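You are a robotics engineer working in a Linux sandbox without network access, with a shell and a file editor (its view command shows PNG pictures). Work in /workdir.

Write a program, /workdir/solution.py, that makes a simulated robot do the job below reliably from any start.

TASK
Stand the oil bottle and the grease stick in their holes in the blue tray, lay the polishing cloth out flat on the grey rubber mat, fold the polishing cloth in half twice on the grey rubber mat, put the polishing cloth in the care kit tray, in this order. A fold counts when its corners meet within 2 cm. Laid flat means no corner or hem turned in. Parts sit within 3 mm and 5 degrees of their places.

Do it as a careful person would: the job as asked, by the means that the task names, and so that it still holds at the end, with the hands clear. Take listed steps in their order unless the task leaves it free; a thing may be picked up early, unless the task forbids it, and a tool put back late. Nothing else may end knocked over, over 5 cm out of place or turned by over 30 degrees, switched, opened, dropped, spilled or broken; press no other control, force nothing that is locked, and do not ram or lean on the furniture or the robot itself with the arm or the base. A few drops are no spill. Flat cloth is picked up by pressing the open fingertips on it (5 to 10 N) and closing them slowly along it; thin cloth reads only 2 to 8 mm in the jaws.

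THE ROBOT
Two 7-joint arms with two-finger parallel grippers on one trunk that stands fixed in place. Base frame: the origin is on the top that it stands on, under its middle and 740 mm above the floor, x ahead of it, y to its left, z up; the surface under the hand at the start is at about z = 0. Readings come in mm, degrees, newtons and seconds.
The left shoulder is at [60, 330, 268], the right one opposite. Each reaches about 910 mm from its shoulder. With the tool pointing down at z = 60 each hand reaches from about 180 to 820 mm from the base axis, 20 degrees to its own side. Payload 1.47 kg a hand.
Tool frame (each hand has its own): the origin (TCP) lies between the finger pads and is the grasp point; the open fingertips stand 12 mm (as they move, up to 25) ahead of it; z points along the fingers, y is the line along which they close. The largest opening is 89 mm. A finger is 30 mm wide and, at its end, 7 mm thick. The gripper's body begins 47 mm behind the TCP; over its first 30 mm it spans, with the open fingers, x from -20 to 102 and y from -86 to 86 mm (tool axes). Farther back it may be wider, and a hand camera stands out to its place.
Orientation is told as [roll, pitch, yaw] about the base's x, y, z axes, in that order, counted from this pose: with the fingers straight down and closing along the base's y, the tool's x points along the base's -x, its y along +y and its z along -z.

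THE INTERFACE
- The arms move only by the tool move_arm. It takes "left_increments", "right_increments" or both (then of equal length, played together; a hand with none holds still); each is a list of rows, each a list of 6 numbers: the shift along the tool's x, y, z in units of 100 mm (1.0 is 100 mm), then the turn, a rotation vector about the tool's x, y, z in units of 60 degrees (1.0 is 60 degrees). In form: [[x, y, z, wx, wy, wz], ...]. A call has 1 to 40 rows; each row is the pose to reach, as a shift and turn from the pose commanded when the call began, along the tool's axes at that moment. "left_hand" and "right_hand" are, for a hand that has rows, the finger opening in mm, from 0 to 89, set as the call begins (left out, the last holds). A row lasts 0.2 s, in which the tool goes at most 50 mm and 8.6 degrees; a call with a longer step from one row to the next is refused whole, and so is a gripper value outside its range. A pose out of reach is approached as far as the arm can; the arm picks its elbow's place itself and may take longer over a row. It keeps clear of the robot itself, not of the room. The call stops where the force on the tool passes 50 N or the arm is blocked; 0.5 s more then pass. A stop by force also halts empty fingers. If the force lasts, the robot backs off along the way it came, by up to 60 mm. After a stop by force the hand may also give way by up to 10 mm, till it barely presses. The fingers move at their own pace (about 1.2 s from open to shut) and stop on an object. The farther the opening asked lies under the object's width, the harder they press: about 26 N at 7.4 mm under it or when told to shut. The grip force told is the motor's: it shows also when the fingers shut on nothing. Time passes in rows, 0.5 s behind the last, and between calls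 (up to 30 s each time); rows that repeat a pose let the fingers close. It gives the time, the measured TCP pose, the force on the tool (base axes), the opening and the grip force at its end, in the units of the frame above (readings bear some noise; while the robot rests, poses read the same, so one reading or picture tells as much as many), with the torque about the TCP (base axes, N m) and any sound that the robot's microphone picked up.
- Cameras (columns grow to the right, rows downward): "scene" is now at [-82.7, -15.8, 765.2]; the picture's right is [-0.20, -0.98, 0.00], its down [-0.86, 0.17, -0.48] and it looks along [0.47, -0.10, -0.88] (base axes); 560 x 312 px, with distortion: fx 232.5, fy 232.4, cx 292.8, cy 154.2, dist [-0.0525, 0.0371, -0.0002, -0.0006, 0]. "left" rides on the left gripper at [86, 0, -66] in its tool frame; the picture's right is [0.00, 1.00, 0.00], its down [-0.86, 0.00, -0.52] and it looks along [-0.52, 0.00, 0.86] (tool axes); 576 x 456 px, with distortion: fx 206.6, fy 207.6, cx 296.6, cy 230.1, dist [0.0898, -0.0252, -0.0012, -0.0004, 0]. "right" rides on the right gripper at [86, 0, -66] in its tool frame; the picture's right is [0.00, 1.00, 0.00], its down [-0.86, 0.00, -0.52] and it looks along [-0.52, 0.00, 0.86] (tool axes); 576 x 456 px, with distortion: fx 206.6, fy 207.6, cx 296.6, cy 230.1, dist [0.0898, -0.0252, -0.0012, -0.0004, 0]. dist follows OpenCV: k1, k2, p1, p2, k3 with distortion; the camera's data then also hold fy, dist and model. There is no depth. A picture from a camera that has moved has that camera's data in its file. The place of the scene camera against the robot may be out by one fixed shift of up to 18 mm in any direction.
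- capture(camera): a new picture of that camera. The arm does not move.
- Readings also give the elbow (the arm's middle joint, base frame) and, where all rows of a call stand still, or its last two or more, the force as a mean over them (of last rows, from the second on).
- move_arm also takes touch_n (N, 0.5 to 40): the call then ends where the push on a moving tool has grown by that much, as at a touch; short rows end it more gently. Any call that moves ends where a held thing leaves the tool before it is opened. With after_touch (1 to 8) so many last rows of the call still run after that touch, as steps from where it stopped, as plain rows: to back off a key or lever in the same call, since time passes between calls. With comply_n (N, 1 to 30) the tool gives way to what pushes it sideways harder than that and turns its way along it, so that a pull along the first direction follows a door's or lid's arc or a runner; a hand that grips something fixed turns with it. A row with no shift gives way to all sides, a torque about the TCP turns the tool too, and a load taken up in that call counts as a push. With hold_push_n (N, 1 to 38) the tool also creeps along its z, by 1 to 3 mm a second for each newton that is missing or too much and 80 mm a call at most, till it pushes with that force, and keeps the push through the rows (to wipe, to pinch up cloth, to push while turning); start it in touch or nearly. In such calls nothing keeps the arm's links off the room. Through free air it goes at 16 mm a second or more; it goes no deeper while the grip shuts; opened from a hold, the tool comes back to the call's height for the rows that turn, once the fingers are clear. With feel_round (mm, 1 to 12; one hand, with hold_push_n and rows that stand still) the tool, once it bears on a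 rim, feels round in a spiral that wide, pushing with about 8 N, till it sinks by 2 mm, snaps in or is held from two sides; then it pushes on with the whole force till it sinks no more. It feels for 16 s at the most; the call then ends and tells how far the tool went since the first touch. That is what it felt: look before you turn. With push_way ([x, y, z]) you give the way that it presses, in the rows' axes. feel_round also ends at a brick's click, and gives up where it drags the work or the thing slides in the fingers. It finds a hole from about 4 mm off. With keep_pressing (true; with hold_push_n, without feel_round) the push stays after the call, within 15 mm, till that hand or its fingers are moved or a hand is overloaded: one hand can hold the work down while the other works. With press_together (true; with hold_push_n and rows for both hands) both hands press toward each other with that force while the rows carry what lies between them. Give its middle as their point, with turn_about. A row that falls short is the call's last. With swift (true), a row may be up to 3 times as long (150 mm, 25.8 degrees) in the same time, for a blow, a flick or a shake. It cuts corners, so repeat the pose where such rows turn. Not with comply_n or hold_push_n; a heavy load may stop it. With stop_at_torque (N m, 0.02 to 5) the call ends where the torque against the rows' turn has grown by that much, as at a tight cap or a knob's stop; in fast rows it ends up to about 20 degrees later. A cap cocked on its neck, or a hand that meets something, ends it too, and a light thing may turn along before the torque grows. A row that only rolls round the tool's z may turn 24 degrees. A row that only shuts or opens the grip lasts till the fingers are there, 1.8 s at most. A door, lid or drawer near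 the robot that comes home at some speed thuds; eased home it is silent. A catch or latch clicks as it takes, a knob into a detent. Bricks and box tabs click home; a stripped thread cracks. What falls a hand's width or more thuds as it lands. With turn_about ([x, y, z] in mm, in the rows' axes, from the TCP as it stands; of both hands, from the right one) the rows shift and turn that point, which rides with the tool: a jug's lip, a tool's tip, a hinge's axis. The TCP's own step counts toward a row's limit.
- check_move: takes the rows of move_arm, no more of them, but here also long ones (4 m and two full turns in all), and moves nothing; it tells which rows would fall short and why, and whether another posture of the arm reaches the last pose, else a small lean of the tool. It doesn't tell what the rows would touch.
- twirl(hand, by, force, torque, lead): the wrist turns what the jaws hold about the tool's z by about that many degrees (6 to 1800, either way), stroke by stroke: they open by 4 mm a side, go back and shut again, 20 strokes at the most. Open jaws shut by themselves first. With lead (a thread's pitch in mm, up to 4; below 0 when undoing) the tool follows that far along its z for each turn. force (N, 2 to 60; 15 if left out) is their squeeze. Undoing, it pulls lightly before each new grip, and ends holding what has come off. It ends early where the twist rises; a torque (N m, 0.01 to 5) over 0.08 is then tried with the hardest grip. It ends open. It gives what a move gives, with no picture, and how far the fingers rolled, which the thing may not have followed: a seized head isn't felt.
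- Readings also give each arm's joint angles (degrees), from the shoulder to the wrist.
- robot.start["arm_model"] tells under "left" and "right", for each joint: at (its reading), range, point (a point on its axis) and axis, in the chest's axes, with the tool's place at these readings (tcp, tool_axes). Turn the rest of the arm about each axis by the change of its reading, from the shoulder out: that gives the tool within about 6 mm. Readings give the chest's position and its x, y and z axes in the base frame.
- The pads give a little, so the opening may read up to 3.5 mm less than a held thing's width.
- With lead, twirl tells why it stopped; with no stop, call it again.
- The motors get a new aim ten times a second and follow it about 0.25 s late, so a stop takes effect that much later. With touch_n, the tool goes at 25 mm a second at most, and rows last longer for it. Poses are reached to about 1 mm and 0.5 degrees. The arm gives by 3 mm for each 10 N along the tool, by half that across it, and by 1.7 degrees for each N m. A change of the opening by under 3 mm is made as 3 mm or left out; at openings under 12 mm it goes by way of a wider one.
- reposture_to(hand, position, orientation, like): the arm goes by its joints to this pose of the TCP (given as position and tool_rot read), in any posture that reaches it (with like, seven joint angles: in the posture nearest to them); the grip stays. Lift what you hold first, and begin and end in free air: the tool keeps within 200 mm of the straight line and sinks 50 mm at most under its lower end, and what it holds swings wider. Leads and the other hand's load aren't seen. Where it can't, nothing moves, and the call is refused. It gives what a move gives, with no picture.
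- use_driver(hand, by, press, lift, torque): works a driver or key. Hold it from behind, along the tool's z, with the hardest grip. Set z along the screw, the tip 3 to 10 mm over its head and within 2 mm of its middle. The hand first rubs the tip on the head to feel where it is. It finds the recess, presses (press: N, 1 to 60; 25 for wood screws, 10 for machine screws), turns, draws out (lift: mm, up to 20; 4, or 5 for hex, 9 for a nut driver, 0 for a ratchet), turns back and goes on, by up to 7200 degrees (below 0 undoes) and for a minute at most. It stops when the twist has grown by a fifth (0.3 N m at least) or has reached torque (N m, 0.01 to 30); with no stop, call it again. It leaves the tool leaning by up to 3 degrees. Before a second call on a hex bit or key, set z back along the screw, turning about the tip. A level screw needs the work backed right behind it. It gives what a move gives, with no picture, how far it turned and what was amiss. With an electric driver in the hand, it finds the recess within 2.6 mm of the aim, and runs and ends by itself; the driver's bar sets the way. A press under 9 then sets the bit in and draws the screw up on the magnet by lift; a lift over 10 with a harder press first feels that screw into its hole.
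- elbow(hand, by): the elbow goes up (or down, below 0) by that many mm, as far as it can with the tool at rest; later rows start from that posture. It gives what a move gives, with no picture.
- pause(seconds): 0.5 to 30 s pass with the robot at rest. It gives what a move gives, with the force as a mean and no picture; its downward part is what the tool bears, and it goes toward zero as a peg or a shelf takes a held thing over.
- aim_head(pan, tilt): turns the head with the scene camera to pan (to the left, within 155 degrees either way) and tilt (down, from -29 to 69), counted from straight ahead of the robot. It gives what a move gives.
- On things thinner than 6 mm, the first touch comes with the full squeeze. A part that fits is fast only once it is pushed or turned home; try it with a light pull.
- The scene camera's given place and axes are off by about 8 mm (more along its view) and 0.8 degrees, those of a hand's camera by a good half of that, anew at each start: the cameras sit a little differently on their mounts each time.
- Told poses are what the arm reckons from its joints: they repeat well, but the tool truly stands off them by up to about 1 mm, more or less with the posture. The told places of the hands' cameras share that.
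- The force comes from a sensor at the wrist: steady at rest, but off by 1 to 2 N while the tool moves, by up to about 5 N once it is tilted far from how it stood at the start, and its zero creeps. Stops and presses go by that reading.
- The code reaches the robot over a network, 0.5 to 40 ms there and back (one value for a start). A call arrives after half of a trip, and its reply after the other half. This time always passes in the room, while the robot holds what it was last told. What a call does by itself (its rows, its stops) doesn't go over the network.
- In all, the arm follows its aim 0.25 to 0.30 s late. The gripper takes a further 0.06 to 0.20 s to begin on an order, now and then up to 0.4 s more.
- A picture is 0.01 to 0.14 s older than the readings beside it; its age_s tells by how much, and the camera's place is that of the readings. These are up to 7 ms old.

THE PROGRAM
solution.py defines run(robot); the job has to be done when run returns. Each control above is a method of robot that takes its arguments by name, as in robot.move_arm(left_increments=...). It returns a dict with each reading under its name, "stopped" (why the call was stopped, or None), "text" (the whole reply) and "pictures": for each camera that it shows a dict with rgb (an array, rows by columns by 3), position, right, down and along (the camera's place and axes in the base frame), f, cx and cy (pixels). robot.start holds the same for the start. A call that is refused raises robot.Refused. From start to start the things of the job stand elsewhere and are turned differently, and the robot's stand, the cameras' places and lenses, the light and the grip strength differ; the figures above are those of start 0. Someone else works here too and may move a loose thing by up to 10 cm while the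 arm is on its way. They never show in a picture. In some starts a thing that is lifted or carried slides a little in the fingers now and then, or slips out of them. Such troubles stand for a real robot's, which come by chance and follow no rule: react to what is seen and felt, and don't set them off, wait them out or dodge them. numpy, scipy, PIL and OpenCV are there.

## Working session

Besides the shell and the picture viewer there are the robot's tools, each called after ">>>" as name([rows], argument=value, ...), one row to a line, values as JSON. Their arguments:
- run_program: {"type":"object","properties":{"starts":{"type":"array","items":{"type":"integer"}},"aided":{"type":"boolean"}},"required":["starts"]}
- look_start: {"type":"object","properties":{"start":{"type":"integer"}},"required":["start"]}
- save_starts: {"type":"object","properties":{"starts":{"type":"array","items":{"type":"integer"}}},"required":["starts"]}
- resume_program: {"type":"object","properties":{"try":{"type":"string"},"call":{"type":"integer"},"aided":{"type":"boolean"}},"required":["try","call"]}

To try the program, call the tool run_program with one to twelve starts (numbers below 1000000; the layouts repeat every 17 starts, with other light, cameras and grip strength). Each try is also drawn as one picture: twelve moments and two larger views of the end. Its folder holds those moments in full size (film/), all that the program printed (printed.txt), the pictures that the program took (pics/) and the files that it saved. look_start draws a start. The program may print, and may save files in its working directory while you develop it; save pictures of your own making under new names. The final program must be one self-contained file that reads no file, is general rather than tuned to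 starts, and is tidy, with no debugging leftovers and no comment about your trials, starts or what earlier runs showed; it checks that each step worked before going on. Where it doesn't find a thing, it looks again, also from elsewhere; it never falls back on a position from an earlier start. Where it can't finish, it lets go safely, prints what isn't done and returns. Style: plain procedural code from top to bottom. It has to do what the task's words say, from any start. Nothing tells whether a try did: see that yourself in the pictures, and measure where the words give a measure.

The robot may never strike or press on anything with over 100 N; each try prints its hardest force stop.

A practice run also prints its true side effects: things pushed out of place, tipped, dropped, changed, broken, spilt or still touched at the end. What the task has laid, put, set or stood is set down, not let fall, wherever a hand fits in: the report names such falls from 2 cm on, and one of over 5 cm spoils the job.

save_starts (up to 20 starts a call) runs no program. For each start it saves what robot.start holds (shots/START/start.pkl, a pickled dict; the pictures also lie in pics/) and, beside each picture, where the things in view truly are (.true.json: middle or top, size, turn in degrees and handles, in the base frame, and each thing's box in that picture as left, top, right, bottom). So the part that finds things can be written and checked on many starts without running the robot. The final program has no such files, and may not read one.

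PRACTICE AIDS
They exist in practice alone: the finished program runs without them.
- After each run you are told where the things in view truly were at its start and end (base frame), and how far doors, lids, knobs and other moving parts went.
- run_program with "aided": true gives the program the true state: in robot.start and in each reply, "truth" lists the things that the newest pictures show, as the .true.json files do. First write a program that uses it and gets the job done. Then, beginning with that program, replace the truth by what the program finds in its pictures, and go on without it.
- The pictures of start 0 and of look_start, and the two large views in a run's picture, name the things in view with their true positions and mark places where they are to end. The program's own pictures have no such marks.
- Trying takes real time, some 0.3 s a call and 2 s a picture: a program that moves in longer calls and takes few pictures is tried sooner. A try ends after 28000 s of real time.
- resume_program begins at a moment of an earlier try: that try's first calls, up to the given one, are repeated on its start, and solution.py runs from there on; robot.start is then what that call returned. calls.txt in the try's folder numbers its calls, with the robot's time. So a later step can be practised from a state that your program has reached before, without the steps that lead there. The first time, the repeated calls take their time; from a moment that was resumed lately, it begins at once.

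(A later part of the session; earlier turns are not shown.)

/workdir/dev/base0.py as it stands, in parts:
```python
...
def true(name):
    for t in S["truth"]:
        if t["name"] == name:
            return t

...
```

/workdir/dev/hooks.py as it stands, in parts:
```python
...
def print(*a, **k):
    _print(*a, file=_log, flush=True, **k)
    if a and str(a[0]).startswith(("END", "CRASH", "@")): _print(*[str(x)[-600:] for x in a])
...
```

```bash
cd /workdir && cat src/p1_sight.py
```

```text
# ---------------------------------------------------------------- pictures

def camera_frame(picture, mount):
    axes = picture["told_axes"]
    return picture["told_place"] + axes @ mount[:3], axes @ turn(mount[3:])


def prepared(shot, camera):
    """A picture with its camera's mount and colour cast corrected."""
    picture = dict(shot, camera=camera, told_place=np.array(shot["position"], float),
                   told_axes=np.c_[shot["right"], shot["down"], shot["along"]])
    picture["place"], picture["axes"] = camera_frame(picture, G["mount"][camera])
    picture["rgb"] = shot["rgb"].astype(np.float32) * G["gain"][camera].astype(np.float32)
    k1, k2, _, _, k3 = shot["dist"]
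    r2 = np.arange(1, 6, 0.05)
    picture["widest"] = r2[np.argmax(np.r_[1 + 3 * k1 * r2 + 5 * k2 * r2 ** 2 + 7 * k3 * r2 ** 3, 0][1:] < 0.2)]
    return picture


def capture(camera):
    return prepared(G["robot"].capture(camera=camera)["pictures"][camera], camera)


def project(picture, points):
    x, y, z = np.moveaxis((points - picture["place"]) @ picture["axes"], -1, 0)
    x, y = x / np.maximum(z, 1e-3), y / np.maximum(z, 1e-3)
    k1, k2, p1, p2, k3 = picture["dist"]
    seen = x * x + y * y < picture["widest"]
    r2 = np.minimum(x * x + y * y, picture["widest"])
    radial = 1 + r2 * (k1 + r2 * (k2 + r2 * k3))
    column = picture["f"] * (x * radial + 2 * p1 * x * y + p2 * (r2 + 2 * x * x)) + picture["cx"]
    row = picture["fy"] * (y * radial + p1 * (r2 + 2 * y * y) + 2 * p2 * x * y) + picture["cy"]
    return np.where(seen, [row, column], -1e4)


def ramp(value, low, high):
    return np.clip((value - low) / (high - low), 0, 1)


def layer(picture, name):
    """How much each pixel has of a colour, 0 to 1, or its plain brightness."""
    if name not in picture:
        r, g, b = np.moveaxis(cv2.GaussianBlur(picture["rgb"], (0, 0), 0.6), -1, 0)
        total = r + g + b + 30
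        plain = ramp((np.maximum(np.maximum(r, g), b) - np.minimum(np.minimum(r, g), b)) / total, 0.11, 0.07)
        picture.update(
            seen=np.ones_like(r), light=(r + g + b) / 3, redness=r,
            green=ramp((g - r) / total, 0.07, 0.12) * ramp((b - g) / total, 0.06, 0.03),
            grey=plain * ramp(g, 65, 85) * ramp(g, 215, 185),
            white=plain * ramp(g, 80, 120),
            black=ramp(g - r, 22, 12) * ramp(b - r, 25, 15) * ramp(np.maximum(r, g), 115, 85),
            red=ramp((r - g) / total, 0.12, 0.34),
            yellow=ramp((g - b) / total, 0.06, 0.19) * ramp((r - g) / total, 0.24, 0.17) * ramp(r - g, -12, 2),
            blue=ramp((b - r) / total, 0.25, 0.33) * ramp((g - r) / total, 0.10, 0.15) * ramp(b - g, 5, 20),
            sky=ramp((b - g) / total, 0.02, 0.06) * ramp(b, 55, 90)
            * ramp((b - r) / total, 0.06, 0.10) * ramp((b - r) / total, 0.33, 0.26))
    return picture[name]


def colour(picture, name, points):
    return map_coordinates(layer(picture, name), project(picture, points), order=1)


def grid(middle, half, cell):
    steps = np.arange(-half, half + cell / 2, cell)
    return np.stack(np.meshgrid(middle[0] + steps, middle[1] + steps, indexing="ij"), -1)


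def look_down(hand, target, height, turned=None):
    """Take a picture with the hand's camera from above a place."""
    if turned is None:
        now = yaw_and_lean(hand, *pose_of(hand))[0]
        turned = np.clip(wrist_turn(hand, target, now), 30, 330)
        turned = min(turned + np.arange(-180, 181, 30), key=lambda t: abs(t - turned) / 30 + 99 * (not 30 <= t <= 330)
                     + view_cost(hand, target, height, azimuth(hand, target) + SIDE[hand] * t))
    yaw = azimuth(hand, target) + SIDE[hand] * turned
    travel({hand: tip_pose(hand, view_tip(target, height, yaw), yaw)}, grip=89, exact=False)
    return capture(hand)


def view_tip(target, height, yaw):
    return at(target[:2] + (70 - 0.4 * height) * way(yaw), height)


def view_cost(hand, target, height, yaw):
    tip = view_tip(target, height, yaw)
    crowding = sum(max(260 - length(tip[:2] - 50 * way(yaw) - pose_of(h)[0][:2]), 0) for h in G["holding"])
    return strain(hand, tip) / 3 + yaw_cost(hand, [tip], [yaw]) + crowding / 5


def survey():
    travel({})
    G["survey"] = capture("scene")
    return G["survey"]


def search_pictures(hands, first=None):
    """Pictures for a search: where the thing was last, from the head, then from all over the table."""
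    if first is not None:
        yield look_down(min(hands, key=lambda hand: strain(hand, at(first, 280))), first, 280)
    yield survey()
    for angle, hand in itertools.product((-10, -45, 30), hands):
        yield look_down(hand, G["shoulder"][hand][:2] + 400 * way(SIDE[hand] * angle), 300)
    yield look_down("left", G["shoulder"]["left"][:2] + 620 * way(-5), 280)


def best_rectangle(picture, middle, half, z, size, bands, cell, angles):
    """The rectangle that best shows each colour in its band, which is counted outward from the edge."""
    ground = grid(middle, half, cell)
    maps = [colour(picture, name, at(ground, z)).astype(np.float32) for name, _, _ in bands]
    stamp = grid((0, 0), cell * np.ceil((length(size) / 2 + 30) / cell), cell)
    best = (-1, None, None)
    for angle in angles:
        outside = (np.abs(local(stamp, (0, 0), angle)) - np.divide(size, 2)).max(-1)
        score = 0
        for image, (_, inner, outer) in zip(maps, bands):
            band = ramp(outside, inner - cell / 2, inner + cell / 2) * ramp(outside, outer + cell / 2, outer - cell / 2)
            score += cv2.filter2D(image, -1, np.float32(band / band.sum()), borderType=cv2.BORDER_CONSTANT)
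        if score.max() / len(bands) > best[0]:
            best = (score.max() / len(bands), ground.reshape(-1, 2)[score.argmax()], float(angle))
    return best


# ---------------------------------------------------------------- the mat, and the cameras' mounts

def rough_mat(picture, middle, half):
    bands = [("grey", -400, -6), ("grey", -22, -6), ("green", 4, 16)]
    return best_rectangle(picture, middle, half, MAT_Z, MAT_SIZE, bands, 5, range(0, 180, 2))


def mat_edges(picture, middle, angle):
    """Sight lines, in camera axes, to points on the mat's edges, and the side each belongs to."""
    across = np.arange(-18, 18.1, 0.25)
    points, sides = [], []
    for side in range(4):
        out, along = way(angle + 90 * side), way(angle + 90 * side + 90)
        for s in np.linspace(-0.46, 0.46, 40) * MAT_SIZE[1 - side % 2]:
            line = at(middle + s * along + np.outer(MAT_SIZE[side % 2] / 2 + across, out), MAT_Z)
            pixels = project(picture, line).T
            pixel = np.clip(36 / max(length(pixels[-1] - pixels[0]), 1e-3) / 0.25, 2, 14)
            slope = gaussian_filter1d(colour(picture, "redness", line), 0.7 * pixel, order=1)
            k = int(np.argmin(slope))
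            inside, outside = k - int(3 * pixel), k + int(3 * pixel)
            if inside < 0 or outside >= len(line) or colour(picture, "seen", line).min() < 1:
                continue
            if colour(picture, "grey", line[[inside]]) > 0.8 and colour(picture, "green", line[[outside]]) > 0.8:
                points.append(line[k])
                sides.append(side)
    return unit((np.reshape(points, (-1, 3)) - picture["place"]) @ picture["axes"]), np.array(sides, int)


def fit_mat(pictures, middle, angle):
    """Fit the mat's place and the cameras' mounts together to the edges in several pictures."""
    cameras = sorted({picture["camera"] for picture in pictures})

    def mount(x, camera):
        return x[3 + 6 * cameras.index(camera):][:6]

    def misses(x):
        out = [mount(x, camera) / np.repeat([25, 1.5] if camera == "scene" else [6, 0.7], 3) for camera in cameras]
        for picture, (rays, sides) in zip(pictures, edges):
            place, axes = camera_frame(picture, mount(x, picture["camera"]))
            rays = rays @ axes.T
            distance = (MAT_Z - place[2]) / rays[:, 2]
            hit = place[:2] + distance[:, None] * rays[:, :2]
            off = ((hit - x[:2]) * way(x[2] + 90 * sides).T).sum(1) - np.take(MAT_SIZE, sides % 2) / 2
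            out.append(off * -rays[:, 2] * picture["f"] / distance / 0.5)
        return np.concatenate(out)

    x = np.r_[middle, angle, np.concatenate([G["mount"][camera] for camera in cameras])]
    for _ in range(3):
        for picture in pictures:
            picture["place"], picture["axes"] = camera_frame(picture, mount(x, picture["camera"]))
        edges = [mat_edges(picture, x[:2], x[2]) for picture in pictures]
        x = least_squares(misses, x, loss="soft_l1").x
    if sum(len(sides) for _, sides in edges) < 50 * len(cameras) or np.median(np.abs(misses(x))) > 1:
        raise RuntimeError("the mat's edges were not seen well")
    G["mount"].update({camera: mount(x, camera) for camera in cameras})
    G["mat"] = (x[:2], x[2])


def balance(picture, middle):
    """Take the mat's grey as the camera's measure of colour."""
    spots = at(grid(middle, 150, 15).reshape(-1, 2), MAT_Z)
    pixels = project(picture, spots[colour(picture, "grey", spots) > 0.8]).round().astype(int)
    if pixels.shape[1] > 20:
        G["gain"][picture["camera"]] *= np.array([130, 135, 140]) / np.median(picture["rgb"][tuple(pixels)], 0)


def find_mat():
    for first in search_pictures(HANDS):
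        score, first_middle, angle = rough_mat(first, (400, 100), 650)
        if score > 0.62:
            break
    else:
        raise RuntimeError("the mat was not found")
    pictures, middle = [], first_middle
    for hand in ("right", "left"):
        pictures.append(look_down(hand, middle, 310, 130))
        _, middle, angle = rough_mat(pictures[-1], middle, 330)
        balance(pictures[-1], middle)
        corners = [middle + a * 150 * way(angle) + b * 130 * way(angle + 90) for a in (-1, 1) for b in (-1, 1)]
        corners.sort(key=lambda corner: abs(length(corner - G["shoulder"][hand][:2]) - 460))
        pictures += [look_down(hand, corners[0], 210, 40), look_down(hand, corners[1], 130, 220)]
    if first["camera"] == "scene":
        balance(first, first_middle)
        G["mount"]["scene"][:3] += first["told_axes"].T @ at(middle - first_middle, 0)
        pictures.append(first)
    fit_mat(pictures, middle, angle)


# ---------------------------------------------------------------- the tray

def fit_hole(picture, near, radius, reach):
    """The best round rim of this radius near a place, dark inside: its contrast and its middle."""
    spokes = way(np.arange(0, 360, 7.5)).T
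    for half, cell in ((reach, 1.5), (1.5, 0.25)):
        middles = grid(near, half, cell).reshape(-1, 1, 2)
        inner, outer = (colour(picture, "light", at(middles + r * spokes, STRIP_Z)) for r in (radius - 1.2, radius + 2))
        contrast = np.sqrt(np.clip((outer - inner) / (outer + 5), 0, 0.6)).mean(1)
        contrast *= colour(picture, "black", at(middles + (radius + 3) * spokes, STRIP_Z)).mean(1) > 0.6
        near = middles[contrast.argmax(), 0]
    return contrast.max(), near


def fit_tray(picture, near):
    """The tray's middle and the direction from its hole strip to its bay, or None."""
    bands = [("blue", -5, 0), ("green", 4, 14)]
    _, middle, angle = best_rectangle(picture, near, 330, TRAY_Z, TRAY_SIZE, bands, 4, range(0, 180, 3))
    score, middle, angle = best_rectangle(picture, middle, 210, TRAY_Z, TRAY_SIZE, bands, 1.5, angle + np.arange(-3, 3.1))
    strip = grid((0, 0), 20, 5).reshape(-1, 2) * (1, 5)
    ends = [at(middle - (STRIP_OFFSET + strip[:, :1]) * way(a) + strip[:, 1:] * way(a + 90), STRIP_Z)
            for a in (angle + 90, angle - 90)]
    dark = [colour(picture, "black", end).mean() for end in ends]
    return (middle, angle + (90, -90)[np.argmax(dark)]) if score > 0.5 and max(dark) > 0.25 else None


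def tell_holes(picture, middle, angle):
    """Which end of the strip has which part's hole, told by their sizes, or None."""
    def contrasts(ends):
        return [fit_hole(picture, middle - STRIP_OFFSET * way(angle) + end * HOLE_OFFSET * way(angle + 90),
                         part["hole"], 9)[0] for end, part in zip(ends, PARTS.values())]
    ends = max(((1, -1), (-1, 1)), key=lambda ends: sum(contrasts(ends)))
    return dict(zip(PARTS, ends)) if min(contrasts(ends)) > 0.3 else None


def find_tray():
    bands = [("blue", -400, -5), ("green", 8, 25)]
    for picture in search_pictures(["left"], G["tray"] and G["tray"][0]):
        score, near, _ = best_rectangle(picture, G["shoulder"]["left"][:2] + (250, 0), 620, TRAY_Z / 2, TRAY_SIZE,
                                        bands, 6, range(0, 180, 6))
        if score > 0.45:
            if picture["camera"] == "scene" or length(picture["place"][:2] - near) > 200:
                picture = look_down("left", near, 280)
            tray = fit_tray(picture, near)
            G["hole end"] = G["hole end"] or tray and tell_holes(picture, *tray)
            if tray and G["hole end"]:
                G["tray"], G["tray picture"] = tray, picture
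                G["stowed"] = {name: hole_of(name) for name in G["stowed"]}
                return
    raise RuntimeError("the tray was not found")


def hole_of(name):
    middle, angle = G["tray"]
    return middle - STRIP_OFFSET * way(angle) + G["hole end"][name] * HOLE_OFFSET * way(angle + 90)


# ---------------------------------------------------------------- finding the bottle and the stick

def ground_height(points):
    height = np.where(beyond_mat(points) < 0, MAT_Z, 0.0)
    if G["tray"]:
        on_strip = local(points, *G["tray"])[..., 0] < -STRIP_OFFSET + 30
        height = np.where(beyond_tray(points) < 0, np.where(on_strip, STRIP_Z, TRAY_FLOOR), height)
    return height


def part_match(picture, part, foot, axis, lowest=0):
    """Draw the part over the picture: how well its colours agree, and how much table shows round it."""
    across = unit(np.cross(axis, (0.1, 0.2, 1.0)))
    spokes = way(np.arange(0, 360, 15)).T @ [across, np.cross(axis, across)]
    level = (picture["place"] - foot) @ axis
    rings = sorted((ring for ring in part["outline"] if ring[2] > lowest), key=lambda ring: -abs(ring[0] + ring[2] - 2 * level))
    hulls = project(picture, np.array([np.r_[foot + max(z0, lowest) * axis + r0 * spokes, foot + z1 * axis + r1 * spokes]
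                                       for z0, r0, z1, r1, _ in rings])).transpose(1, 2, 0)
    low, high = np.floor(hulls.min((0, 1))).astype(int), np.ceil(hulls.max((0, 1))).astype(int)
    margin = 3 + (high - low).min() // 4
    if (low < -margin).any() or (high >= np.add(picture["rgb"].shape[:2], margin)).any() or (high - low).max() > 330:
        return 0, 0
    low, high = np.maximum(low - margin, 0), np.minimum(high + margin, picture["rgb"].shape[:2])
    box = np.s_[low[0]:high[0], low[1]:high[1]]
    drawing = np.zeros((*(3 * (high - low)), 3), np.uint8)
    for hull, ring in zip(hulls, rings):
        corners = np.int32(((hull - low)[:, ::-1] * 3 + 1) * 16)
        cv2.fillConvexPoly(drawing, cv2.convexHull(corners), [255 * (c == ring[4]) for c in part["colours"]], shift=4)
    drawing = cv2.GaussianBlur(cv2.resize(drawing, tuple((high - low)[::-1]), interpolation=cv2.INTER_AREA) / 255, (0, 0), 0.7)
    whole = drawing.sum(-1)
    around = (1 - whole) / (1 - whole).sum()
    agreement = []
    for k, name in enumerate(part["colours"]):
        drawn, shown = drawing[..., k], layer(picture, name)[box]
        if name in ("white", "black"):
            # These two count outside the drawing only where the ground has little of them.
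            shown = shown * np.maximum(np.minimum(2 * whole, 1), 1 - 4 * (shown * around).sum())
        slack = 0.02 * whole.sum() + 4
        agreement.append((2 * (drawn * shown).sum() + slack) / ((drawn ** 2).sum() + (shown ** 2).sum() + slack))
    table = np.maximum(layer(picture, "green")[box], layer(picture, "grey")[box])
    return np.prod(agreement) ** (1 / len(agreement)), (table * around).sum()


def part_pose(part, x):
    """A foot and an axis: of a part standing at x, y, or lying there toward a third number's bearing."""
    if len(x) == 2:
        return at(x, ground_height(x)), UP
    axis = at(way(x[2]), 0)
    return at(x[:2], ground_height(x[:2]) + part["width"] / 2) - part["key height"] * axis, axis


def climb(quality, x):
    """The best quality near a first guess, and where it is."""
    simplex = np.vstack([x, x + np.diag([3, 3, 8][:len(x)])])
    result = minimize(lambda x: -quality(x), x, method="Nelder-Mead",
                      options=dict(initial_simplex=simplex, xatol=0.1, fatol=0.01))
    return -result.fun, result.x


def fit_upright(picture, name, foot, lowest=0):
    """An upright part whose foot is at a known height: its quality of match and its place."""
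    return climb(lambda x: part_match(picture, PARTS[name], at(x, foot[2]), UP, lowest)[0], foot[:2])


def sightings(picture, name, near=(400, 50), reach=700):
    """What may be the part, standing or lying, best first: each its quality of match, foot and axis."""
    part = PARTS[name]
    spots = grid(near, reach, 3)
    reachable = (spots[..., 0] > 30) & (np.minimum(*(length(spots - G["shoulder"][hand][:2]) for hand in HANDS)) < 820)
    found = []
    for lying in (False, True):
        height = part["width"] / 2 if lying else part["key height"]
        mask = reachable & (colour(picture, part["colours"][0], at(spots, ground_height(spots) + height)) > 0.5)
        _, _, stats, middles = cv2.connectedComponentsWithStats(np.uint8(mask))
        for middle in middles[(stats[:, 4] > 8) & (stats[:, 4] < 700)]:
            spot = spots[0, 0] + 3 * middle[::-1]
            tries = [np.r_[spot, angle] for angle in range(0, 360, 20)] if lying else [spot]
            x = max(tries, key=lambda x: part_match(picture, part, *part_pose(part, x))[0])
            agreement, table = part_match(picture, part, *part_pose(part, x))
            if agreement > 0.3 and table > 0.3:
                quality, x = climb(lambda x: part_match(picture, part, *part_pose(part, x))[0] - 0.03 * lying, x)
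                found.append((quality, *part_pose(part, x)))
    return sorted(found, key=lambda sighting: -sighting[0]) + [(0, None, None)]


def nearer_hand(place):
    return min(HANDS, key=lambda hand: strain(hand, at(place, 100)) + length(place[:2] - G["shoulder"][hand][:2]) / 10)


def find_part(name):
    """A part's foot and axis. What is not seen plainly gets a closer look."""
    looked_at = []
    for picture in search_pictures(("right", "left")):
        for quality, foot, axis in sightings(picture, name)[:3]:
            if 0.45 < quality < 0.88 and all(length(foot - place) > 60 for place in looked_at):
                looked_at.append(foot)
                hand = nearer_hand(foot)
                aside = foot[:2] + 100 * way(azimuth(hand, foot) - SIDE[hand] * 30)
                quality, foot, axis = sightings(look_down(hand, aside, 190, 150), name, foot[:2], 130)[0]
            if quality >= 0.86:
                return foot, axis
    raise RuntimeError("the %s was not found" % name)


# ---------------------------------------------------------------- the cloth's outline

def cloth_outline(picture, near, half, z=MAT_Z + 1, cell=1.0):
    """The edge of the largest yellow patch, anticlockwise, with a point to each mm."""
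    ground = grid(near, half, cell)
    yellow = cv2.GaussianBlur(colour(picture, "yellow", at(ground, z)), (0, 0), 0.8) > 0.5
    contours = cv2.findContours(np.uint8(yellow), cv2.RETR_EXTERNAL, cv2.CHAIN_APPROX_NONE)[0]
    contour = max(contours, key=cv2.contourArea, default=None)
    if contour is None or cv2.contourArea(contour) * cell ** 2 < 4000:
        return None
    points = ground[0, 0] + cell * contour[:, 0, ::-1]
    points = gaussian_filter1d(points[::1 if area(points) > 0 else -1], 1.5, axis=0, mode="wrap")
    run = np.r_[0, np.cumsum(length(np.roll(points, -1, 0) - points))]
    return np.stack([np.interp(np.arange(0, run[-1]), run, np.r_[x, x[0]]) for x in points.T], 1)


def area(outline):
    x, y = outline.T
    return (x @ np.roll(y, -1) - y @ np.roll(x, -1)) / 2


def box_of(outline):
    """The corners, anticlockwise, of the smallest rectangle round an outline."""
    box = cv2.boxPoints(cv2.minAreaRect(np.float32(outline))).astype(float)
    return box[::1 if area(box) > 0 else -1]


def inward_of(outline, reach=12):
    along = unit(np.roll(outline, -reach, 0) - np.roll(outline, reach, 0))
    return along[:, ::-1] * (-1, 1)


def bends(outline):
    """How sharply the outline turns at each point; above zero at a tip."""
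    before, after = outline - np.roll(outline, 30, 0), np.roll(outline, -30, 0) - outline
    return gaussian_filter1d(wrap(bearing(after.T) - bearing(before.T)), 2, mode="wrap")


def tips_of(picture, outline):
    """The outline's tips that are in plain view, in order. A tip's fault is how unlike a flat corner it looks."""
    outside = at(outline - 7 * inward_of(outline, 4), MAT_Z)
    free = sum(colour(picture, name, outside) for name in ("green", "grey"))
    bend = bends(outline)
    tips = []
    for k in np.flatnonzero((bend > 35) & (bend == maximum_filter1d(bend, 41, mode="wrap"))):
        runs = [(k + sign * np.arange(10, 60)) % len(outline) for sign in (1, -1)]
        if min(free[run].mean() for run in runs) > 0.5:
            (a, along_a), (b, along_b) = lines = [line_through(outline[run]) for run in runs]
            meeting = a + np.linalg.lstsq(np.c_[along_a, -along_b], b - a, rcond=None)[0][0] * along_a
            blunt = length(meeting - outline[k])
            wavy = max(np.abs(local(outline[run], p, bearing(along))[:, 1]).max() for run, (p, along) in zip(runs, lines))
            tips.append({"index": k, "place": meeting if blunt < 15 else outline[k], "inward": unit(along_a + along_b),
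                         "fault": blunt + 2 * wavy + 20 * abs(along_a @ along_b)})
    return tips


def line_through(points):
    along = np.linalg.svd(points - points.mean(0), full_matrices=False)[2][0]
    return points.mean(0), along * np.sign(along @ (points[-1] - points[0]))


def tip_near(picture, guess, inward, reach):
    """The cloth's tip nearest to a guess that points much the same way, or None."""
    outline = cloth_outline(picture, guess, reach + 110)
    tips = [] if outline is None else tips_of(picture, outline)
    places = [tip["place"] for tip in tips if length(tip["place"] - guess) < reach and tip["inward"] @ inward > 0.4]
    return min(places, key=lambda place: length(place - guess), default=None)


def look_at_cloth(hand, near, height=320):
    picture = look_down(hand, near, height)
    return picture, cloth_outline(picture, near, 420)


def find_cloth():
    """A picture from above the cloth's middle, and its outline there."""
    rough = (cloth_outline(picture, (380, 50), 650, 10, 3) for picture in search_pictures(HANDS))
    for near in itertools.chain([G["cloth"]], (None if o is None else box_of(o).mean(0) for o in rough)):
        for _ in range(0 if near is None else 3):
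            picture, outline = look_at_cloth(nearer_hand(near), near)
            if outline is None:
                break
            G["cloth"] = box_of(outline).mean(0)
            if length(G["cloth"] - near) < 40:
                return picture, outline
            near = G["cloth"]
    raise RuntimeError("the cloth was not found")
```

```bash
cd /workdir && cat src/p2_parts.py; cat dev/tv2.py dev/mock.py dev/load.py tmp/t4.py; ls runs | tail -30
```

```text
# ---------------------------------------------------------------- carrying the bottle and the stick

def things_around(name):
    """What a hand with this part has to keep clear of, as rows of x, y, height and radius."""
    things = [(*G["shoulder"][hand][:2], 400, 70) for hand in HANDS]
    for other, part in PARTS.items():
        if other in G["stowed"]:
            things.append((*G["stowed"][other], HOLE_FLOOR + part["height"], part["width"] / 2))
        elif other != name:
            quality, foot, _ = sightings(G["survey"], other)[0]
            things += [(*foot[:2], part["height"], part["width"] / 2)] if quality > 0.6 else []
    outline = cloth_outline(G["survey"], (350, 50), 550, 10, 3)
    return np.array(things + ([] if outline is None else [(*point, 35, 0) for point in outline[::15]]))


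def crowding(points, things, room):
    """By how much each point comes nearer than room to the nearest thing."""
    return np.maximum(room + things[:, 3] - length(points[..., None, :2] - things[:, :2]), 0).max(-1)


def holding_pose(hand, grasp, foot, axis=UP):
    """The hand's pose on a part. It pitches about the line along which the fingers close."""
    hold = foot + grasp["height"] * axis
    turned, pitch = (grasp["turned"], grasp["pitch"]) if axis[2] else (grasp["turned lying"], grasp["pitch"] - 90)
    R = tool(azimuth(hand, hold) + SIDE[hand] * turned) @ turn((0, pitch, 0))
    return hold - grasp["depth"] * R[:, 2], R


def plan_grasp(hand, name, foot, axis, goal, things):
    """The cost and the make of the best grasp that takes a part from where it is to stand at goal."""
    def cost(grasp):
        total = abs(grasp["pitch"]) / 2 + abs(grasp["turned"] - 150) / 30
        total += 5 * max(abs(grasp.get("turned lying", 180) - 180) - 165, 0)
        for p, R in (holding_pose(hand, grasp, foot, axis), holding_pose(hand, grasp, goal)):
            points = (p + GRIPPER @ R.T)[:, None]
            inside = np.minimum(things[:, 3] - length(points[..., :2] - things[:, :2]), things[:, 2] - points[..., 2])
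            total += 5 * overreach(hand, p, R) + 2 * max(inside.max() + 22, 0)
        return total

    if axis[2]:
        grasps = [{"pitch": pitch, "turned": turned, "depth": 12,
                   "height": TRAY_Z + way(abs(pitch)) @ (TIP - 12, 15)}
                  for pitch in range(-32, 33, 8) for turned in range(45, 316, 15)]
    else:
        grasps = [{"pitch": 75, "turned": 180, "depth": 31 - PARTS[name]["width"] / 2, "height": 43,
                   "turned lying": wrist_turn(hand, foot + 43 * axis, bearing(axis) + 180)}]
    best = min(grasps, key=cost)
    return cost(best), best


def plan_route(start, end, things):
    """Places every 20 mm or so of a way over the table, straight or with one bend, that has room to spare."""
    bends = grid((start + end) / 2, 210, 30).reshape(-1, 1, 2)
    count = int(length(end - start) / 50) + 4
    steps = np.arange(1, count + 1)[:, None] / count
    routes = np.concatenate([start + steps * (bends - start), bends + steps * (end - bends)], 1)
    table = (colour(G["survey"], "green", at(routes, 0)) > 0.5) | (ground_height(routes) > 0)
    cost = length(bends[:, 0] - start) + length(bends[:, 0] - end)
    tight = crowding(routes, things, 55)
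    return routes[np.argmin(cost * (1 + (~table).mean(1)) + 20 * tight.max(1) + 20 * tight.mean(1))]


def take_part(hand, name, foot, axis, goal, things):
    """Look at a part from just above it until it stays put, then grip it. Gives the grasp and where it was."""
    part = PARTS[name]
    for _ in range(4):
        grasp = plan_grasp(hand, name, foot, axis, goal, things)[1]
        p, R = holding_pose(hand, grasp, foot, axis)
        travel({hand: (p + HOVER * UP, R)}, grip=part["width"] + 24)
        quality, seen_foot, seen_axis = sightings(capture(hand), name, foot[:2], 150)[0]
        if quality < 0.8:
            raise RuntimeError("the %s is no longer where it was" % name)
        settled = length(seen_foot - foot) < 12 and length(seen_axis - axis) < 0.12
        foot, axis = seen_foot, seen_axis
        if settled:
            break
    else:
        raise RuntimeError("the %s was not seen twice in one place" % name)
    p, R = holding_pose(hand, grasp, foot, axis)
    move({hand: [(p + HOVER * UP, R)]})
    if move({hand: [(p, R)]}, step=5, touch_n=5) and pose_of(hand)[0][2] > p[2] + 4:
        raise RuntimeError("the fingers touched something beside the %s" % name)
    stay([hand], grip=part["width"] - 9)
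    G["holding"][hand] = part["width"] - 6
    check_hold()
    return grasp, foot, axis


def carry(hand, grasp, axis, places, height):
    move({hand: [holding_pose(hand, grasp, at(place, height), axis) for place in places]}, step=25)


def set_down(hand, name, grasp, foot):
    if not move({hand: [holding_pose(hand, grasp, foot - 8 * UP)]}, step=4, touch_n=3):
        raise RuntimeError("the %s did not come to stand" % name)
    open_and_rise(hand, name)


def open_and_rise(hand, name):
    release([hand], PARTS[name]["width"] + 20)
    move({hand: [shifted(hand, HOVER * UP)]}, step=30)


def relay_part(name, foot, axis, things):
    """Stand a part on the mat, where the left hand can take it."""
    spots = grid(G["mat"][0], 160, 40).reshape(-1, 2)
    spot = at(min(spots[beyond_mat(spots) < -60], key=lambda spot: (
        sum(strain(hand, at(spot, 30)) for hand in HANDS) + crowding(spot, things, 120)
        + length(spot - foot[:2]) / 10 + max(length(spot - G["shoulder"]["left"][:2]) - 560, 0))), MAT_Z)
    hand = min(HANDS, key=lambda hand: plan_grasp(hand, name, foot, axis, spot, things)[0] - SIDE[hand] * foot[1] / 10)
    grasp, foot, axis = take_part(hand, name, foot, axis, spot, things)
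    route = [foot[:2], *plan_route(foot[:2], spot[:2], things)]
    over_tray = G["tray"] and beyond_tray(route).min() < 40
    carry(hand, grasp, axis, route, OVER_TRAY + 12 if over_tray else max(foot[2], MAT_Z) + LOW)
    if not axis[2]:
        move({hand: [shifted(hand, 30 * UP), holding_pose(hand, grasp, spot + 18 * UP)]})
    set_down(hand, name, grasp, spot)
    return spot


def held_offset(name, grasp, picture):
    """Where the part in the left hand is seen, against where the grasp would have it."""
    p, R = pose_of("left")
    foot = p + grasp["depth"] * R[:, 2] - grasp["height"] * UP
    quality, seen = fit_upright(picture, name, foot)
    if quality < 0.8 or length(seen - foot[:2]) > 6:
        raise RuntimeError("the %s has slid in the fingers" % name)
    return seen - foot[:2]


def seat_part(name, grasp):
    """With the part held beside its hole: look at both, and lower the one into the other."""
    picture = capture("left")
    contrast, hole = fit_hole(picture, hole_of(name), PARTS[name]["hole"], 12)
    if contrast < 0.4:
        raise RuntimeError("the hole for the %s was not seen" % name)
    p, R = holding_pose("left", grasp, at(hole - held_offset(name, grasp, picture), HOLE_FLOOR))
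    move({"left": [(p + (OVER_TRAY - HOLE_FLOOR) * UP, R)]}, step=20, rest=1)
    move({"left": [(p - 5 * UP, R)]}, step=3, touch_n=4)
    for feel in ({}, {"feel_round": 6}):
        if pose_of("left")[0][2] > p[2] + 6:
            stay(["left"], 8, hold_push_n=10, push_way=(R.T @ -UP).tolist(), **feel)
    check_hold()
    if pose_of("left")[0][2] > p[2] + 10:
        raise RuntimeError("the %s did not go into its hole" % name)


def insert_part(name, foot, things):
    grasp, foot, _ = take_part("left", name, foot, UP, at(hole_of(name), HOLE_FLOOR), things)
    beside = hole_of(name) + 50 * way(azimuth("left", hole_of(name)) + grasp["turned"])
    route = np.r_[[foot[:2]], plan_route(foot[:2], beside, things)]
    gate = max(np.argmax(np.r_[beyond_tray(route[:-1]), 0] < 45) - 1, 0)
    carry("left", grasp, UP, route[:gate + 1], foot[2] + LOW)
    try:
        carry("left", grasp, UP, route[[gate]], OVER_TRAY)
        held_offset(name, grasp, capture("left"))
        carry("left", grasp, UP, route[gate:], OVER_TRAY)
        seat_part(name, grasp)
    except RuntimeError:
        check_hold()
        here = pose_of("left")[0][:2]
        if length(here - route[gate]) > 20:
            move({"left": [(at(here, OVER_TRAY + 70), pose_of("left")[1])]}, step=15)
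            carry("left", grasp, UP, route[gate:length(route - here).argmin() + 1][::-1], OVER_TRAY + 12)
        set_down("left", name, grasp, at(route[gate], 0))
        raise
    open_and_rise("left", name)


def stands_in_hole(name, picture):
    quality, seen = fit_upright(picture, name, at(hole_of(name), HOLE_FLOOR), STRIP_Z - HOLE_FLOOR)
    on_top = fit_upright(picture, name, at(seen + 15 * unit(picture["place"][:2] - seen), STRIP_Z))[0]
    return quality > max(on_top, 0.7) and length(seen - hole_of(name)) < 12


def stow_part(name):
    if G["tray"]:
        find_tray()
    if not (G["tray"] and stands_in_hole(name, G["tray picture"])):
        foot, axis = find_part(name)
        things = things_around(name)
        if not axis[2] or foot[1] < -150 or strain("left", foot + 30 * UP) > 20:
            foot = relay_part(name, foot, axis, things)
        find_tray()
        insert_part(name, foot, things)
        if not stands_in_hole(name, capture("left")):
            raise RuntimeError("the %s is not seen standing in its hole" % name)
    G["stowed"][name] = hole_of(name)
# tv2.py cols half cell files... -> tmp/a.png top views about the true cloth centre (x up, y left)
exec(open('/workdir/dev/load.py').read())
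def view(f,half,cell,mid=None,z=4):
    d=pickle.load(open(f,'rb')); G.update(d['G']); pic=prepared(d['pic'],d['cam'])
    t=[x for x in d['truth'] or [] if x['name']=='polishing cloth']
    t=t[0] if t else d['all'].get('polishing cloth')
    if mid is None: mid=t['centre'][:2] if t and half>150 else d['reading'][d['cam']+'_position'][:2] if t else G['cloth']
    ground=grid(mid,half,cell); rc=project(pic,at(ground,z))
    im=np.stack([map_coordinates(pic['rgb'][...,k],rc,order=1) for k in (2,1,0)],-1).clip(0,255).astype(np.uint8).copy()
    for k,c in enumerate(t['own_corners'] if t else []):
        cv2.circle(im,tuple(np.int32(np.round((np.array(c[:2])-ground[0,0])/cell))[::-1].tolist()),4,[(0,0,255),(255,0,0),(255,0,255),(0,0,0)][k],1,cv2.LINE_AA)
    im=im[::-1,::-1].copy()
    lab=f.split('/')[-2].replace('_start',':')+' '+os.path.basename(f)[1:6]+' '+os.path.basename(f)[7:-4].replace('look_at_cloth-','')[:14]
    cv2.putText(im,lab,(3,12),0,0.4,(0,0,0),3);cv2.putText(im,lab,(3,12),0,0.4,(255,255,255),1)
    return im
def sheet(ims,cols):
    while len(ims)%cols: ims.append(np.zeros_like(ims[0]))
    cv2.imwrite('/workdir/tmp/a.png',np.vstack([np.hstack(ims[k:k+cols]) for k in range(0,len(ims),cols)]))
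if __name__=='__main__' and len(sys.argv)>4:
    sheet([view(f,float(sys.argv[2]),float(sys.argv[3])) for f in sys.argv[4:]],int(sys.argv[1]))
# offline smoke test: kinematic robot, flat-shaded pictures, scripted cloth polygon in M["cloth"]
exec(open('/workdir/dev/load.py').read())
M = {"verbose": False}
class Mock:
    class Refused(Exception): pass
    def __init__(s, folder):
        d = pickle.load(open(sorted(glob.glob(folder + '/v*.pkl'))[-1], 'rb'))
        s.start = shot(0)[0]; begin(s); G.update(d['G']); G['robot'] = s; G['holding'] = {}
        G['mount'] = {c: np.zeros(6) for c in G['mount']}; G['gain'] = {c: np.ones(3) for c in G['gain']}
        G['stowed'] = {n: hole_of(n) for n in PARTS}; s.r = dict(s.start, stopped=None); s.rays = {}
    def move_arm(s, **k):
        r = dict(s.r, stopped=None); G['reading'] = s.r
        for h in HANDS:
            rows = k.get(h + '_increments')
            if not rows: continue
            rows = np.array(rows); assert len(rows) <= 40
            p, R = pose_of(h)
            ps = [(p, R)] + [(p + R @ x[:3] * 100, R @ turn(x[3:] * 60)) for x in rows]
            st = np.array([increment(a, b) for a, b in zip(ps, ps[1:])])
            assert length(st[:, :3]).max() < 0.5 and length(st[:, 3:]).max() * 60 < 8.6, st
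            if 'touch_n' in k: ps = ps[:-1]; r['stopped'] = 'touch'
            if 'touch_n' in k and len(k.get('right_increments', [])) and len(k.get('left_increments', [])):
                ps = [(at((p[0], SIDE[h] * M['taut'].pop(0) / 2), p[2]), R)]
            p, R = ps[-1]
            if 'hold_push_n' in k: p = at(p, 28)
            over = max(overreach(h, *x) for x in ps)
            r[h + '_position'] = p; r[h + '_tool_rot'] = Rotation.from_matrix(R @ TOOL_DOWN).as_euler('xyz', degrees=True)
            r[h + '_joint angles'] = [0] * 6 + [wrist_turn(h, p, r[h + '_tool_rot'][2]) - 180]
            if h + '_hand' in k: r[h + '_finger_gap'] = max(k[h + '_hand'], M.get('gap', 4.5))
            if M['verbose'] or over > 5: print(sys._getframe(3).f_code.co_name, h[0], p.round(), r[h + '_tool_rot'].round(), 'J7 %.0f' % r[h + '_joint angles'][6], 'OVER %.0f' % over if over > 5 else '')
        s.r = r
        return r
    def capture(s, camera):
        pic = dict(s.start['pictures'][camera])
        if camera != 'scene':
            p, R = pose_of(camera)
            pic.update(position=p + R @ [86, 0, -66], right=R[:, 1], down=R @ [-.857, 0, -.515], along=R @ [-.515, 0, .857])
        H, W = pic['rgb'].shape[:2]
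        if camera not in s.rays:
            uv = np.stack(np.meshgrid(np.arange(W), np.arange(H)), -1).reshape(-1, 1, 2).astype(float)
            xy = cv2.undistortPoints(uv, np.array([[pic['f'], 0, pic['cx']], [0, pic['fy'], pic['cy']], [0, 0, 1]]), np.array(pic['dist'])).reshape(H, W, 2)
            s.rays[camera] = at(xy, 1)
        ray = s.rays[camera] @ np.array([pic['right'], pic['down'], pic['along']])
        hit = np.array(pic['position'])[:2] + ray[..., :2] * ((4 - pic['position'][2]) / np.minimum(ray[..., 2:], -1e-3))
        rgb = np.zeros((H, W, 3), np.uint8) + np.uint8([35, 85, 70])
        rgb[beyond_mat(hit) < 0] = (130, 135, 140); rgb[beyond_tray(hit) < 0] = (20, 70, 150)
        poly = np.array(M['cloth'], float); poly = poly[::1 if area(poly) > 0 else -1]
        inside = np.all([(hit - a) @ ((b - a)[::-1] * (-1, 1)) > 0 for a, b in zip(poly, np.roll(poly, -1, 0))], 0)
        rgb[inside] = (190, 160, 40)
        return {'pictures': {camera: dict(pic, rgb=rgb)}}
def after(name, f):
    g = globals()[name]
    def w(*a, **k):
        out = g(*a, **k); f(out, *a); return out
    globals()[name] = w
def rect(middle, angle, a, b): return [middle + i * a / 2 * way(angle) + j * b / 2 * way(angle + 90) for i, j in ((1, 1), (-1, 1), (-1, -1), (1, -1))]
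def _drag(out, hand):
    p = fingertips(hand)[:2]; e = unit(out - p); n = e[::-1] * (-1, 1)
    M['cloth'] = [p, p + 280 * e + 70 * n, p + 370 * e, p + 280 * e - 70 * n]
def _trail(out, w):
    l, r = (fingertips(h)[:2] for h in HANDS); M['cloth'] = [l, r, r + 290 * out[1] + 150 * unit(l - r)]
after('drag_out', _drag); after('trail_out', _trail)
after('lay_flat', lambda *a: M.update(cloth=rect(*G['mat'], 330, 330)))
def _plan(out, corners, width, slant): M['plan'] = out; M['width'] = width; print('  plan_fold', out[1:], {h: (g[0].round(), round(g[2])) for h, g in out[0].items()})
after('plan_fold', _plan)
def _lift(*a):
    if M.get('plan'):
        _, side, hem, facing = M.pop('plan'); M['cloth'] = rect(hem + side * 82.5 * way(facing), facing, 165, M['width'])
after('lift_hem', _lift)
def find_tray(): pass
import pickle, json, glob, time, sys, os
for _f in sorted(glob.glob('/workdir/src/p[0-9]*.py')): exec(open(_f).read())
np.set_printoptions(precision=2, suppress=True, linewidth=200)
def fresh():
    G.update(mount={c: np.zeros(6) for c in ("left","right","scene")}, gain={c: np.ones(3) for c in ("left","right","scene")},
      shoulder={"left": np.array([60,330,268.]), "right": np.array([60,-330,268.])}, stowed={}, holding={})
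fresh()
def shot(i):
    s=pickle.load(open('/workdir/shots/%d/start.pkl'%i,'rb'))
    t={}
    for c in ('left','right','scene'):
        for x in json.load(open('/workdir/shots/%d/pics/000_%s.true.json'%(i,c)))['things'][::-1]: t[x['name']]=x
    return s,t
exec(open('/workdir/dev/mock.py').read())
for f in ('runs/039_start4','runs/039_start2'):
    Mock(f); M.update(cloth=rect(np.array([200,-150]),10,220,200),taut=[350,350]+[300]*20); M['verbose']=False
    T=time.time()
    flatten(); print(flat_report(*find_cloth()), time.time()-T)
    grips,side=plan_relay(*find_cloth()); print(grips,side)
    M['verbose']=False
    fold_once(); fold_again(); print(G['loose'],time.time()-T); M['verbose']=True; stow_cloth()
038_start5
038_start8
039_start2
039_start27
039_start4
039_start5
039_start6
039_start7
039_start8
039_start9
040_start0
040_start1
040_start11
040_start13
040_start4
040_start9
041_start0
041_start1
041_start11
041_start13
041_start4
041_start9
042_start0
042_start1
042_start11
042_start13
042_start14
042_start2
042_start4
042_start9
```

```bash
cd /workdir && for s in 0 1 11 9 4 14; do echo == $s; grep -E "FLAT|FOLD|STOWED|trouble" runs/042_start$s/log.txt | cut -c1-250; done; ls runs/042_start0 | tail -40
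```

```text
== 0
FLAT? None C [[68,-195,1],[131,-88,1],[266,-163,1],[211,-272,1]] top 68 open 0.29
FLAT? (0.8650545142714214, array([320.7, 271.7, 295. , 299.1]), array([20. ,  5.8, 24.5, 26. ]), 3.724552434963897) C [[554,196,6],[296,36,16],[498,-217,11],[657,-45,8]] top 47 open 0.83
FLAT? (1.0003439451852656, array([332.9, 337.2, 323.6, 295.8]), array([11.1,  6.3,  6.5, 37. ]), -13.929761716606492) C [[731,18,4],[501,220,21],[269,14,10],[503,-222,6]] top 21 open 0.97
FLAT? None C [[718,0,4],[500,207,25],[248,5,4],[486,-227,7]] top 25 open 0.98
@ trouble the cloth does not lie as it should 423.9
== 1
FLAT? None C [[26,-224,1],[30,-101,3],[213,-136,1],[172,-257,1]] top 66 open 0.29
FLAT? (0.7755270934255597, array([300.9, 299.9, 302.9, 259.5]), array([ 6.9, 10.1, 25.9,  4.6]), -11.383520208120188) C [[427,-207,13],[603,-3,4],[347,150,7],[240,-2,4]] top 29 open 0.74
FLAT? None C [[218,29,12],[431,-213,15],[670,8,9],[435,189,4]] top 25 open 0.96
FLAT? (0.9408467169402801, array([312.9, 292.3, 329.5, 334.2]), array([ 8. , 25.1,  6.4,  5.9]), 1.5911607523644022) C [[200,-36,14],[452,-204,15],[647,1,11],[400,224,4]] top 35 open 0.92
@ trouble the cloth does not lie as it should 355.8
== 11
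FLAT? None C [[162,-225,1],[171,-105,2],[330,-138,4],[355,-232,1]] top 62 open 0.28
FLAT? (0.9037098623915508, array([298.8, 342. , 297.1, 330. ]), array([8.1, 9.4, 8.6, 9.7]), -3.5550321407407353) C [[500,231,4],[677,35,10],[429,-175,11],[252,15,6]] top 21 open 0.89
FLAT? (0.9926731625335681, array([342.9, 336.7, 333. , 308.8]), array([14.5,  3.3,  5.7, 10.5]), -9.592057398643874) C [[483,234,4],[727,13,15],[504,-234,4],[282,7,4]] top 18 open 0.98
FLAT? (0.9946402506840277, array([339.4, 305.9, 313.7, 327.7]), array([ 8.2,  4.2, 29.4, 10.3]), -9.657625356045315) C [[494,234,4],[698,0,10],[492,-239,4],[264,8,4]] top 16 open 0.98
@ trouble the cloth does not lie as it should 368.3
== 9
FLAT? None C [[154,-186,1],[157,-67,1],[311,-87,4],[229,-199,4]] top 70 open 0.29
FLAT? (1.004028927259125, array([325.5, 325.3, 333. , 334.7]), array([ 3.8, 11.1,  8.7,  6.6]), -9.753254967238178) C [[486,-224,4],[257,1,4],[487,243,4],[711,1,15]] top 15 open 0.98
FOLD1 C [[420,-149,4],[408,-146,4],[634,99,6],[625,88,17]] top 20 open 0.51
FOLD2 C [[436,-53,13],[440,-23,7],[434,-50,4],[456,-56,4]] top 32 open 0.26
STOWED C [[774,109,5],[764,119,6],[772,113,5],[798,130,5]] top 34 open 0.25
== 4
trouble grease stick the grease stick is no longer where it was 105.2
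FLAT? None C [[85,-235,1],[143,-126,1],[287,-209,1],[263,-322,1]] top 66 open 0.32
FLAT? (0.9838332933382654, array([306.9, 316.2, 328.8, 332.9]), array([ 6.2, 15.8,  4.6,  5.1]), -12.034947003970785) C [[717,3,4],[485,-209,20],[251,-19,4],[475,229,4]] top 20 open 0.97
FLAT? (0.9963980289064288, array([311.7, 323.2, 317. , 327.3]), array([ 9. , 17.8, 25.9,  8.9]), -9.42648267224547) C [[497,-220,7],[267,-2,22],[482,238,4],[693,7,4]] top 22 open 0.98
FLAT? (1.003344321579087, array([328.5, 327.8, 332.7, 321.4]), array([11.2,  8.4,  7.1, 11.1]), -14.379571817674105) C [[482,-240,8],[269,0,23],[484,228,5],[714,-3,4]] top 23 open 0.96
FOLD1 C [[474,-141,16],[438,-135,4],[646,117,4],[635,118,6]] top 23 open 0.52
@ trouble the cloth does not lie as it should 417.2
== 14
FLAT? None C [[102,-232,1],[133,-116,1],[310,-154,8],[319,-259,10]] top 58 open 0.30
FLAT? None C [[505,210,28],[720,-16,7],[486,-205,14],[731,-5,12]] top 28 open 0.51
FLAT? None C [[458,-193,11],[492,-199,10],[718,-13,4],[433,127,4]] top 44 open 0.56
FLAT? (1.0066521955913452, array([334.4, 318.2, 338.5, 330.4]), array([ 6.7, 17.3,  8.8, 14.9]), -8.248117217961351) C [[258,10,12],[479,-211,4],[720,-4,4],[493,239,7]] top 15 open 0.98
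FOLD1 C [[391,-111,4],[422,-131,7],[644,57,4],[621,95,4]] top 40 open 0.43
@ trouble the cloth does not lie as it should 574.5
v003_r_find_mat.pkl
v004_r_find_mat.pkl
v005_l_find_mat.pkl
v006_l_find_mat.pkl
v007_l_find_mat.pkl
v008_s_survey-find_part-stow_part.pkl
v009_r_take_part-relay_part-stow_part.pkl
v010_s_survey-find_tray-stow_part.pkl
v011_l_find_tray-stow_part.pkl
v012_l_take_part-insert_part-stow_par.pkl
v013_l_insert_part-stow_part.pkl
v014_l_seat_part-insert_part-stow_par.pkl
v015_l_stow_part.pkl
v016_l_find_tray-stow_part.pkl
v017_s_survey-find_part-stow_part.pkl
v018_r_take_part-relay_part-stow_part.pkl
v019_l_find_tray-stow_part.pkl
v020_l_take_part-insert_part-stow_par.pkl
v021_l_insert_part-stow_part.pkl
v022_l_seat_part-insert_part-stow_par.pkl
v023_l_stow_part.pkl
v024_s_survey-find_cloth.pkl
v025_r_look_at_cloth-find_cloth.pkl
v026_r_pinch-pinch_edge-shake_out.pkl
v027_l_look_at_cloth-pinch_tip-shake_.pkl
v028_l_pinch-pinch_tip-shake_out.pkl
v029_r_look_at_cloth-pinch_tip-shake_.pkl
v030_r_pinch-pinch_tip-shake_out.pkl
v031_l_look_at_cloth-pinch_tip-shake_.pkl
v032_l_pinch-pinch_tip-shake_out.pkl
v033_r_look_at_cloth-pinch_tip-shake_.pkl
v034_r_pinch-pinch_tip-shake_out.pkl
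v035_l_look_at_cloth-find_cloth.pkl
v036_l_pinch.pkl
v037_r_pinch.pkl
v038_l_look_at_cloth-find_cloth.pkl
v039_l_pinch.pkl
v040_r_pinch.pkl
v041_l_look_at_cloth-find_cloth.pkl
v042_r_look_at_cloth-find_cloth-folde.pkl
```

```bash
cd /workdir && python3 -c "
import json
d=json.load(open('shots/0/pics/000_scene.true.json'))
for t in d['things']: print(t)
print({k:v for k,v in d.items() if k!='things'})
"; cat runs/042_start9/printed.txt | tail -20; ls runs/042_start9 | head -20
```

```text
{'name': 'rail oil bottle', 'centre': [362.0, -334.0, 47.0], 'size': [32.0, 32.0, 94.0], 'yaw': -113.0, 'tilt': 0, 'foot_top_z': [0.0, 94.0], 'box': [343, 120, 355, 138]}
{'name': 'grease stick', 'centre': [228.0, -424.0, 32.0], 'size': [22.0, 22.0, 64.0], 'yaw': -62.0, 'tilt': 0, 'foot_top_z': [0.0, 64.0], 'box': [378, 150, 391, 163]}
{'name': 'polishing cloth', 'centre': [166.0, -133.0, 21.0], 'corners': [[311.0, -124.0, 13.0], [110.0, -49.0, 12.0], [59.0, -165.0, 2.0], [211.0, -272.0, 1.0]], 'top_z': 68.0, 'own_corners': [[68.0, -195.0, 1.0], [131.0, -88.0, 1.0], [266.0, -163.0, 1.0], [211.0, -272.0, 1.0]], 'lies_open': 0.29, 'box': [286, 152, 343, 223]}
{'name': 'grey rubber mat', 'top': [491.0, 4.0, 3.0], 'size': [410.0, 370.0], 'yaw': 45.0}
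{'name': 'care kit tray', 'top': [767.0, 223.0, 4.0], 'size': [224.0, 224.0], 'yaw': 45.0}
{'time_s': 0.0}
END C [[774,109,5],[764,119,6],[772,113,5],[798,130,5]] top 34 open 0.25 r [619 277  53] t0 g [714 374  38] t0 real 1006
calls.txt
film
film.png
log.txt
pics
printed.txt
solution.py
v001_s_survey-find_mat.pkl
v002_r_find_mat.pkl
v003_r_find_mat.pkl
v004_r_find_mat.pkl
v005_l_find_mat.pkl
v006_l_find_mat.pkl
v007_l_find_mat.pkl
v008_s_survey-find_part-stow_part.pkl
v009_r_find_part-stow_part.pkl
v010_r_take_part-relay_part-stow_part.pkl
v011_s_survey-find_tray-stow_part.pkl
v012_l_find_tray-stow_part.pkl
v013_l_take_part-insert_part-stow_par.pkl
```

```bash
cd /workdir && python3 dev/tv2.py 3 270 1.2 runs/042_start0/v038*.pkl runs/042_start0/v042*.pkl $(ls runs/042_start11/v*find_cloth*.pkl | tail -2) $(ls runs/042_start4/v*find_cloth*.pkl | tail -3 | head -2); cat runs/042_start9/calls.txt | sed -n '1,3p;150,290p' | cut -c1-110 | awk 'NR%6==0'
```

```text
152 297.5 s capture
158 306.0 s move_arm
164 315.7 s move_arm
170 324.8 s move_arm
176 335.6 s move_arm
182 341.9 s move_arm
188 350.0 s move_arm
194 362.0 s move_arm
200 370.5 s move_arm
206 386.8 s move_arm
212 394.4 s move_arm
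```

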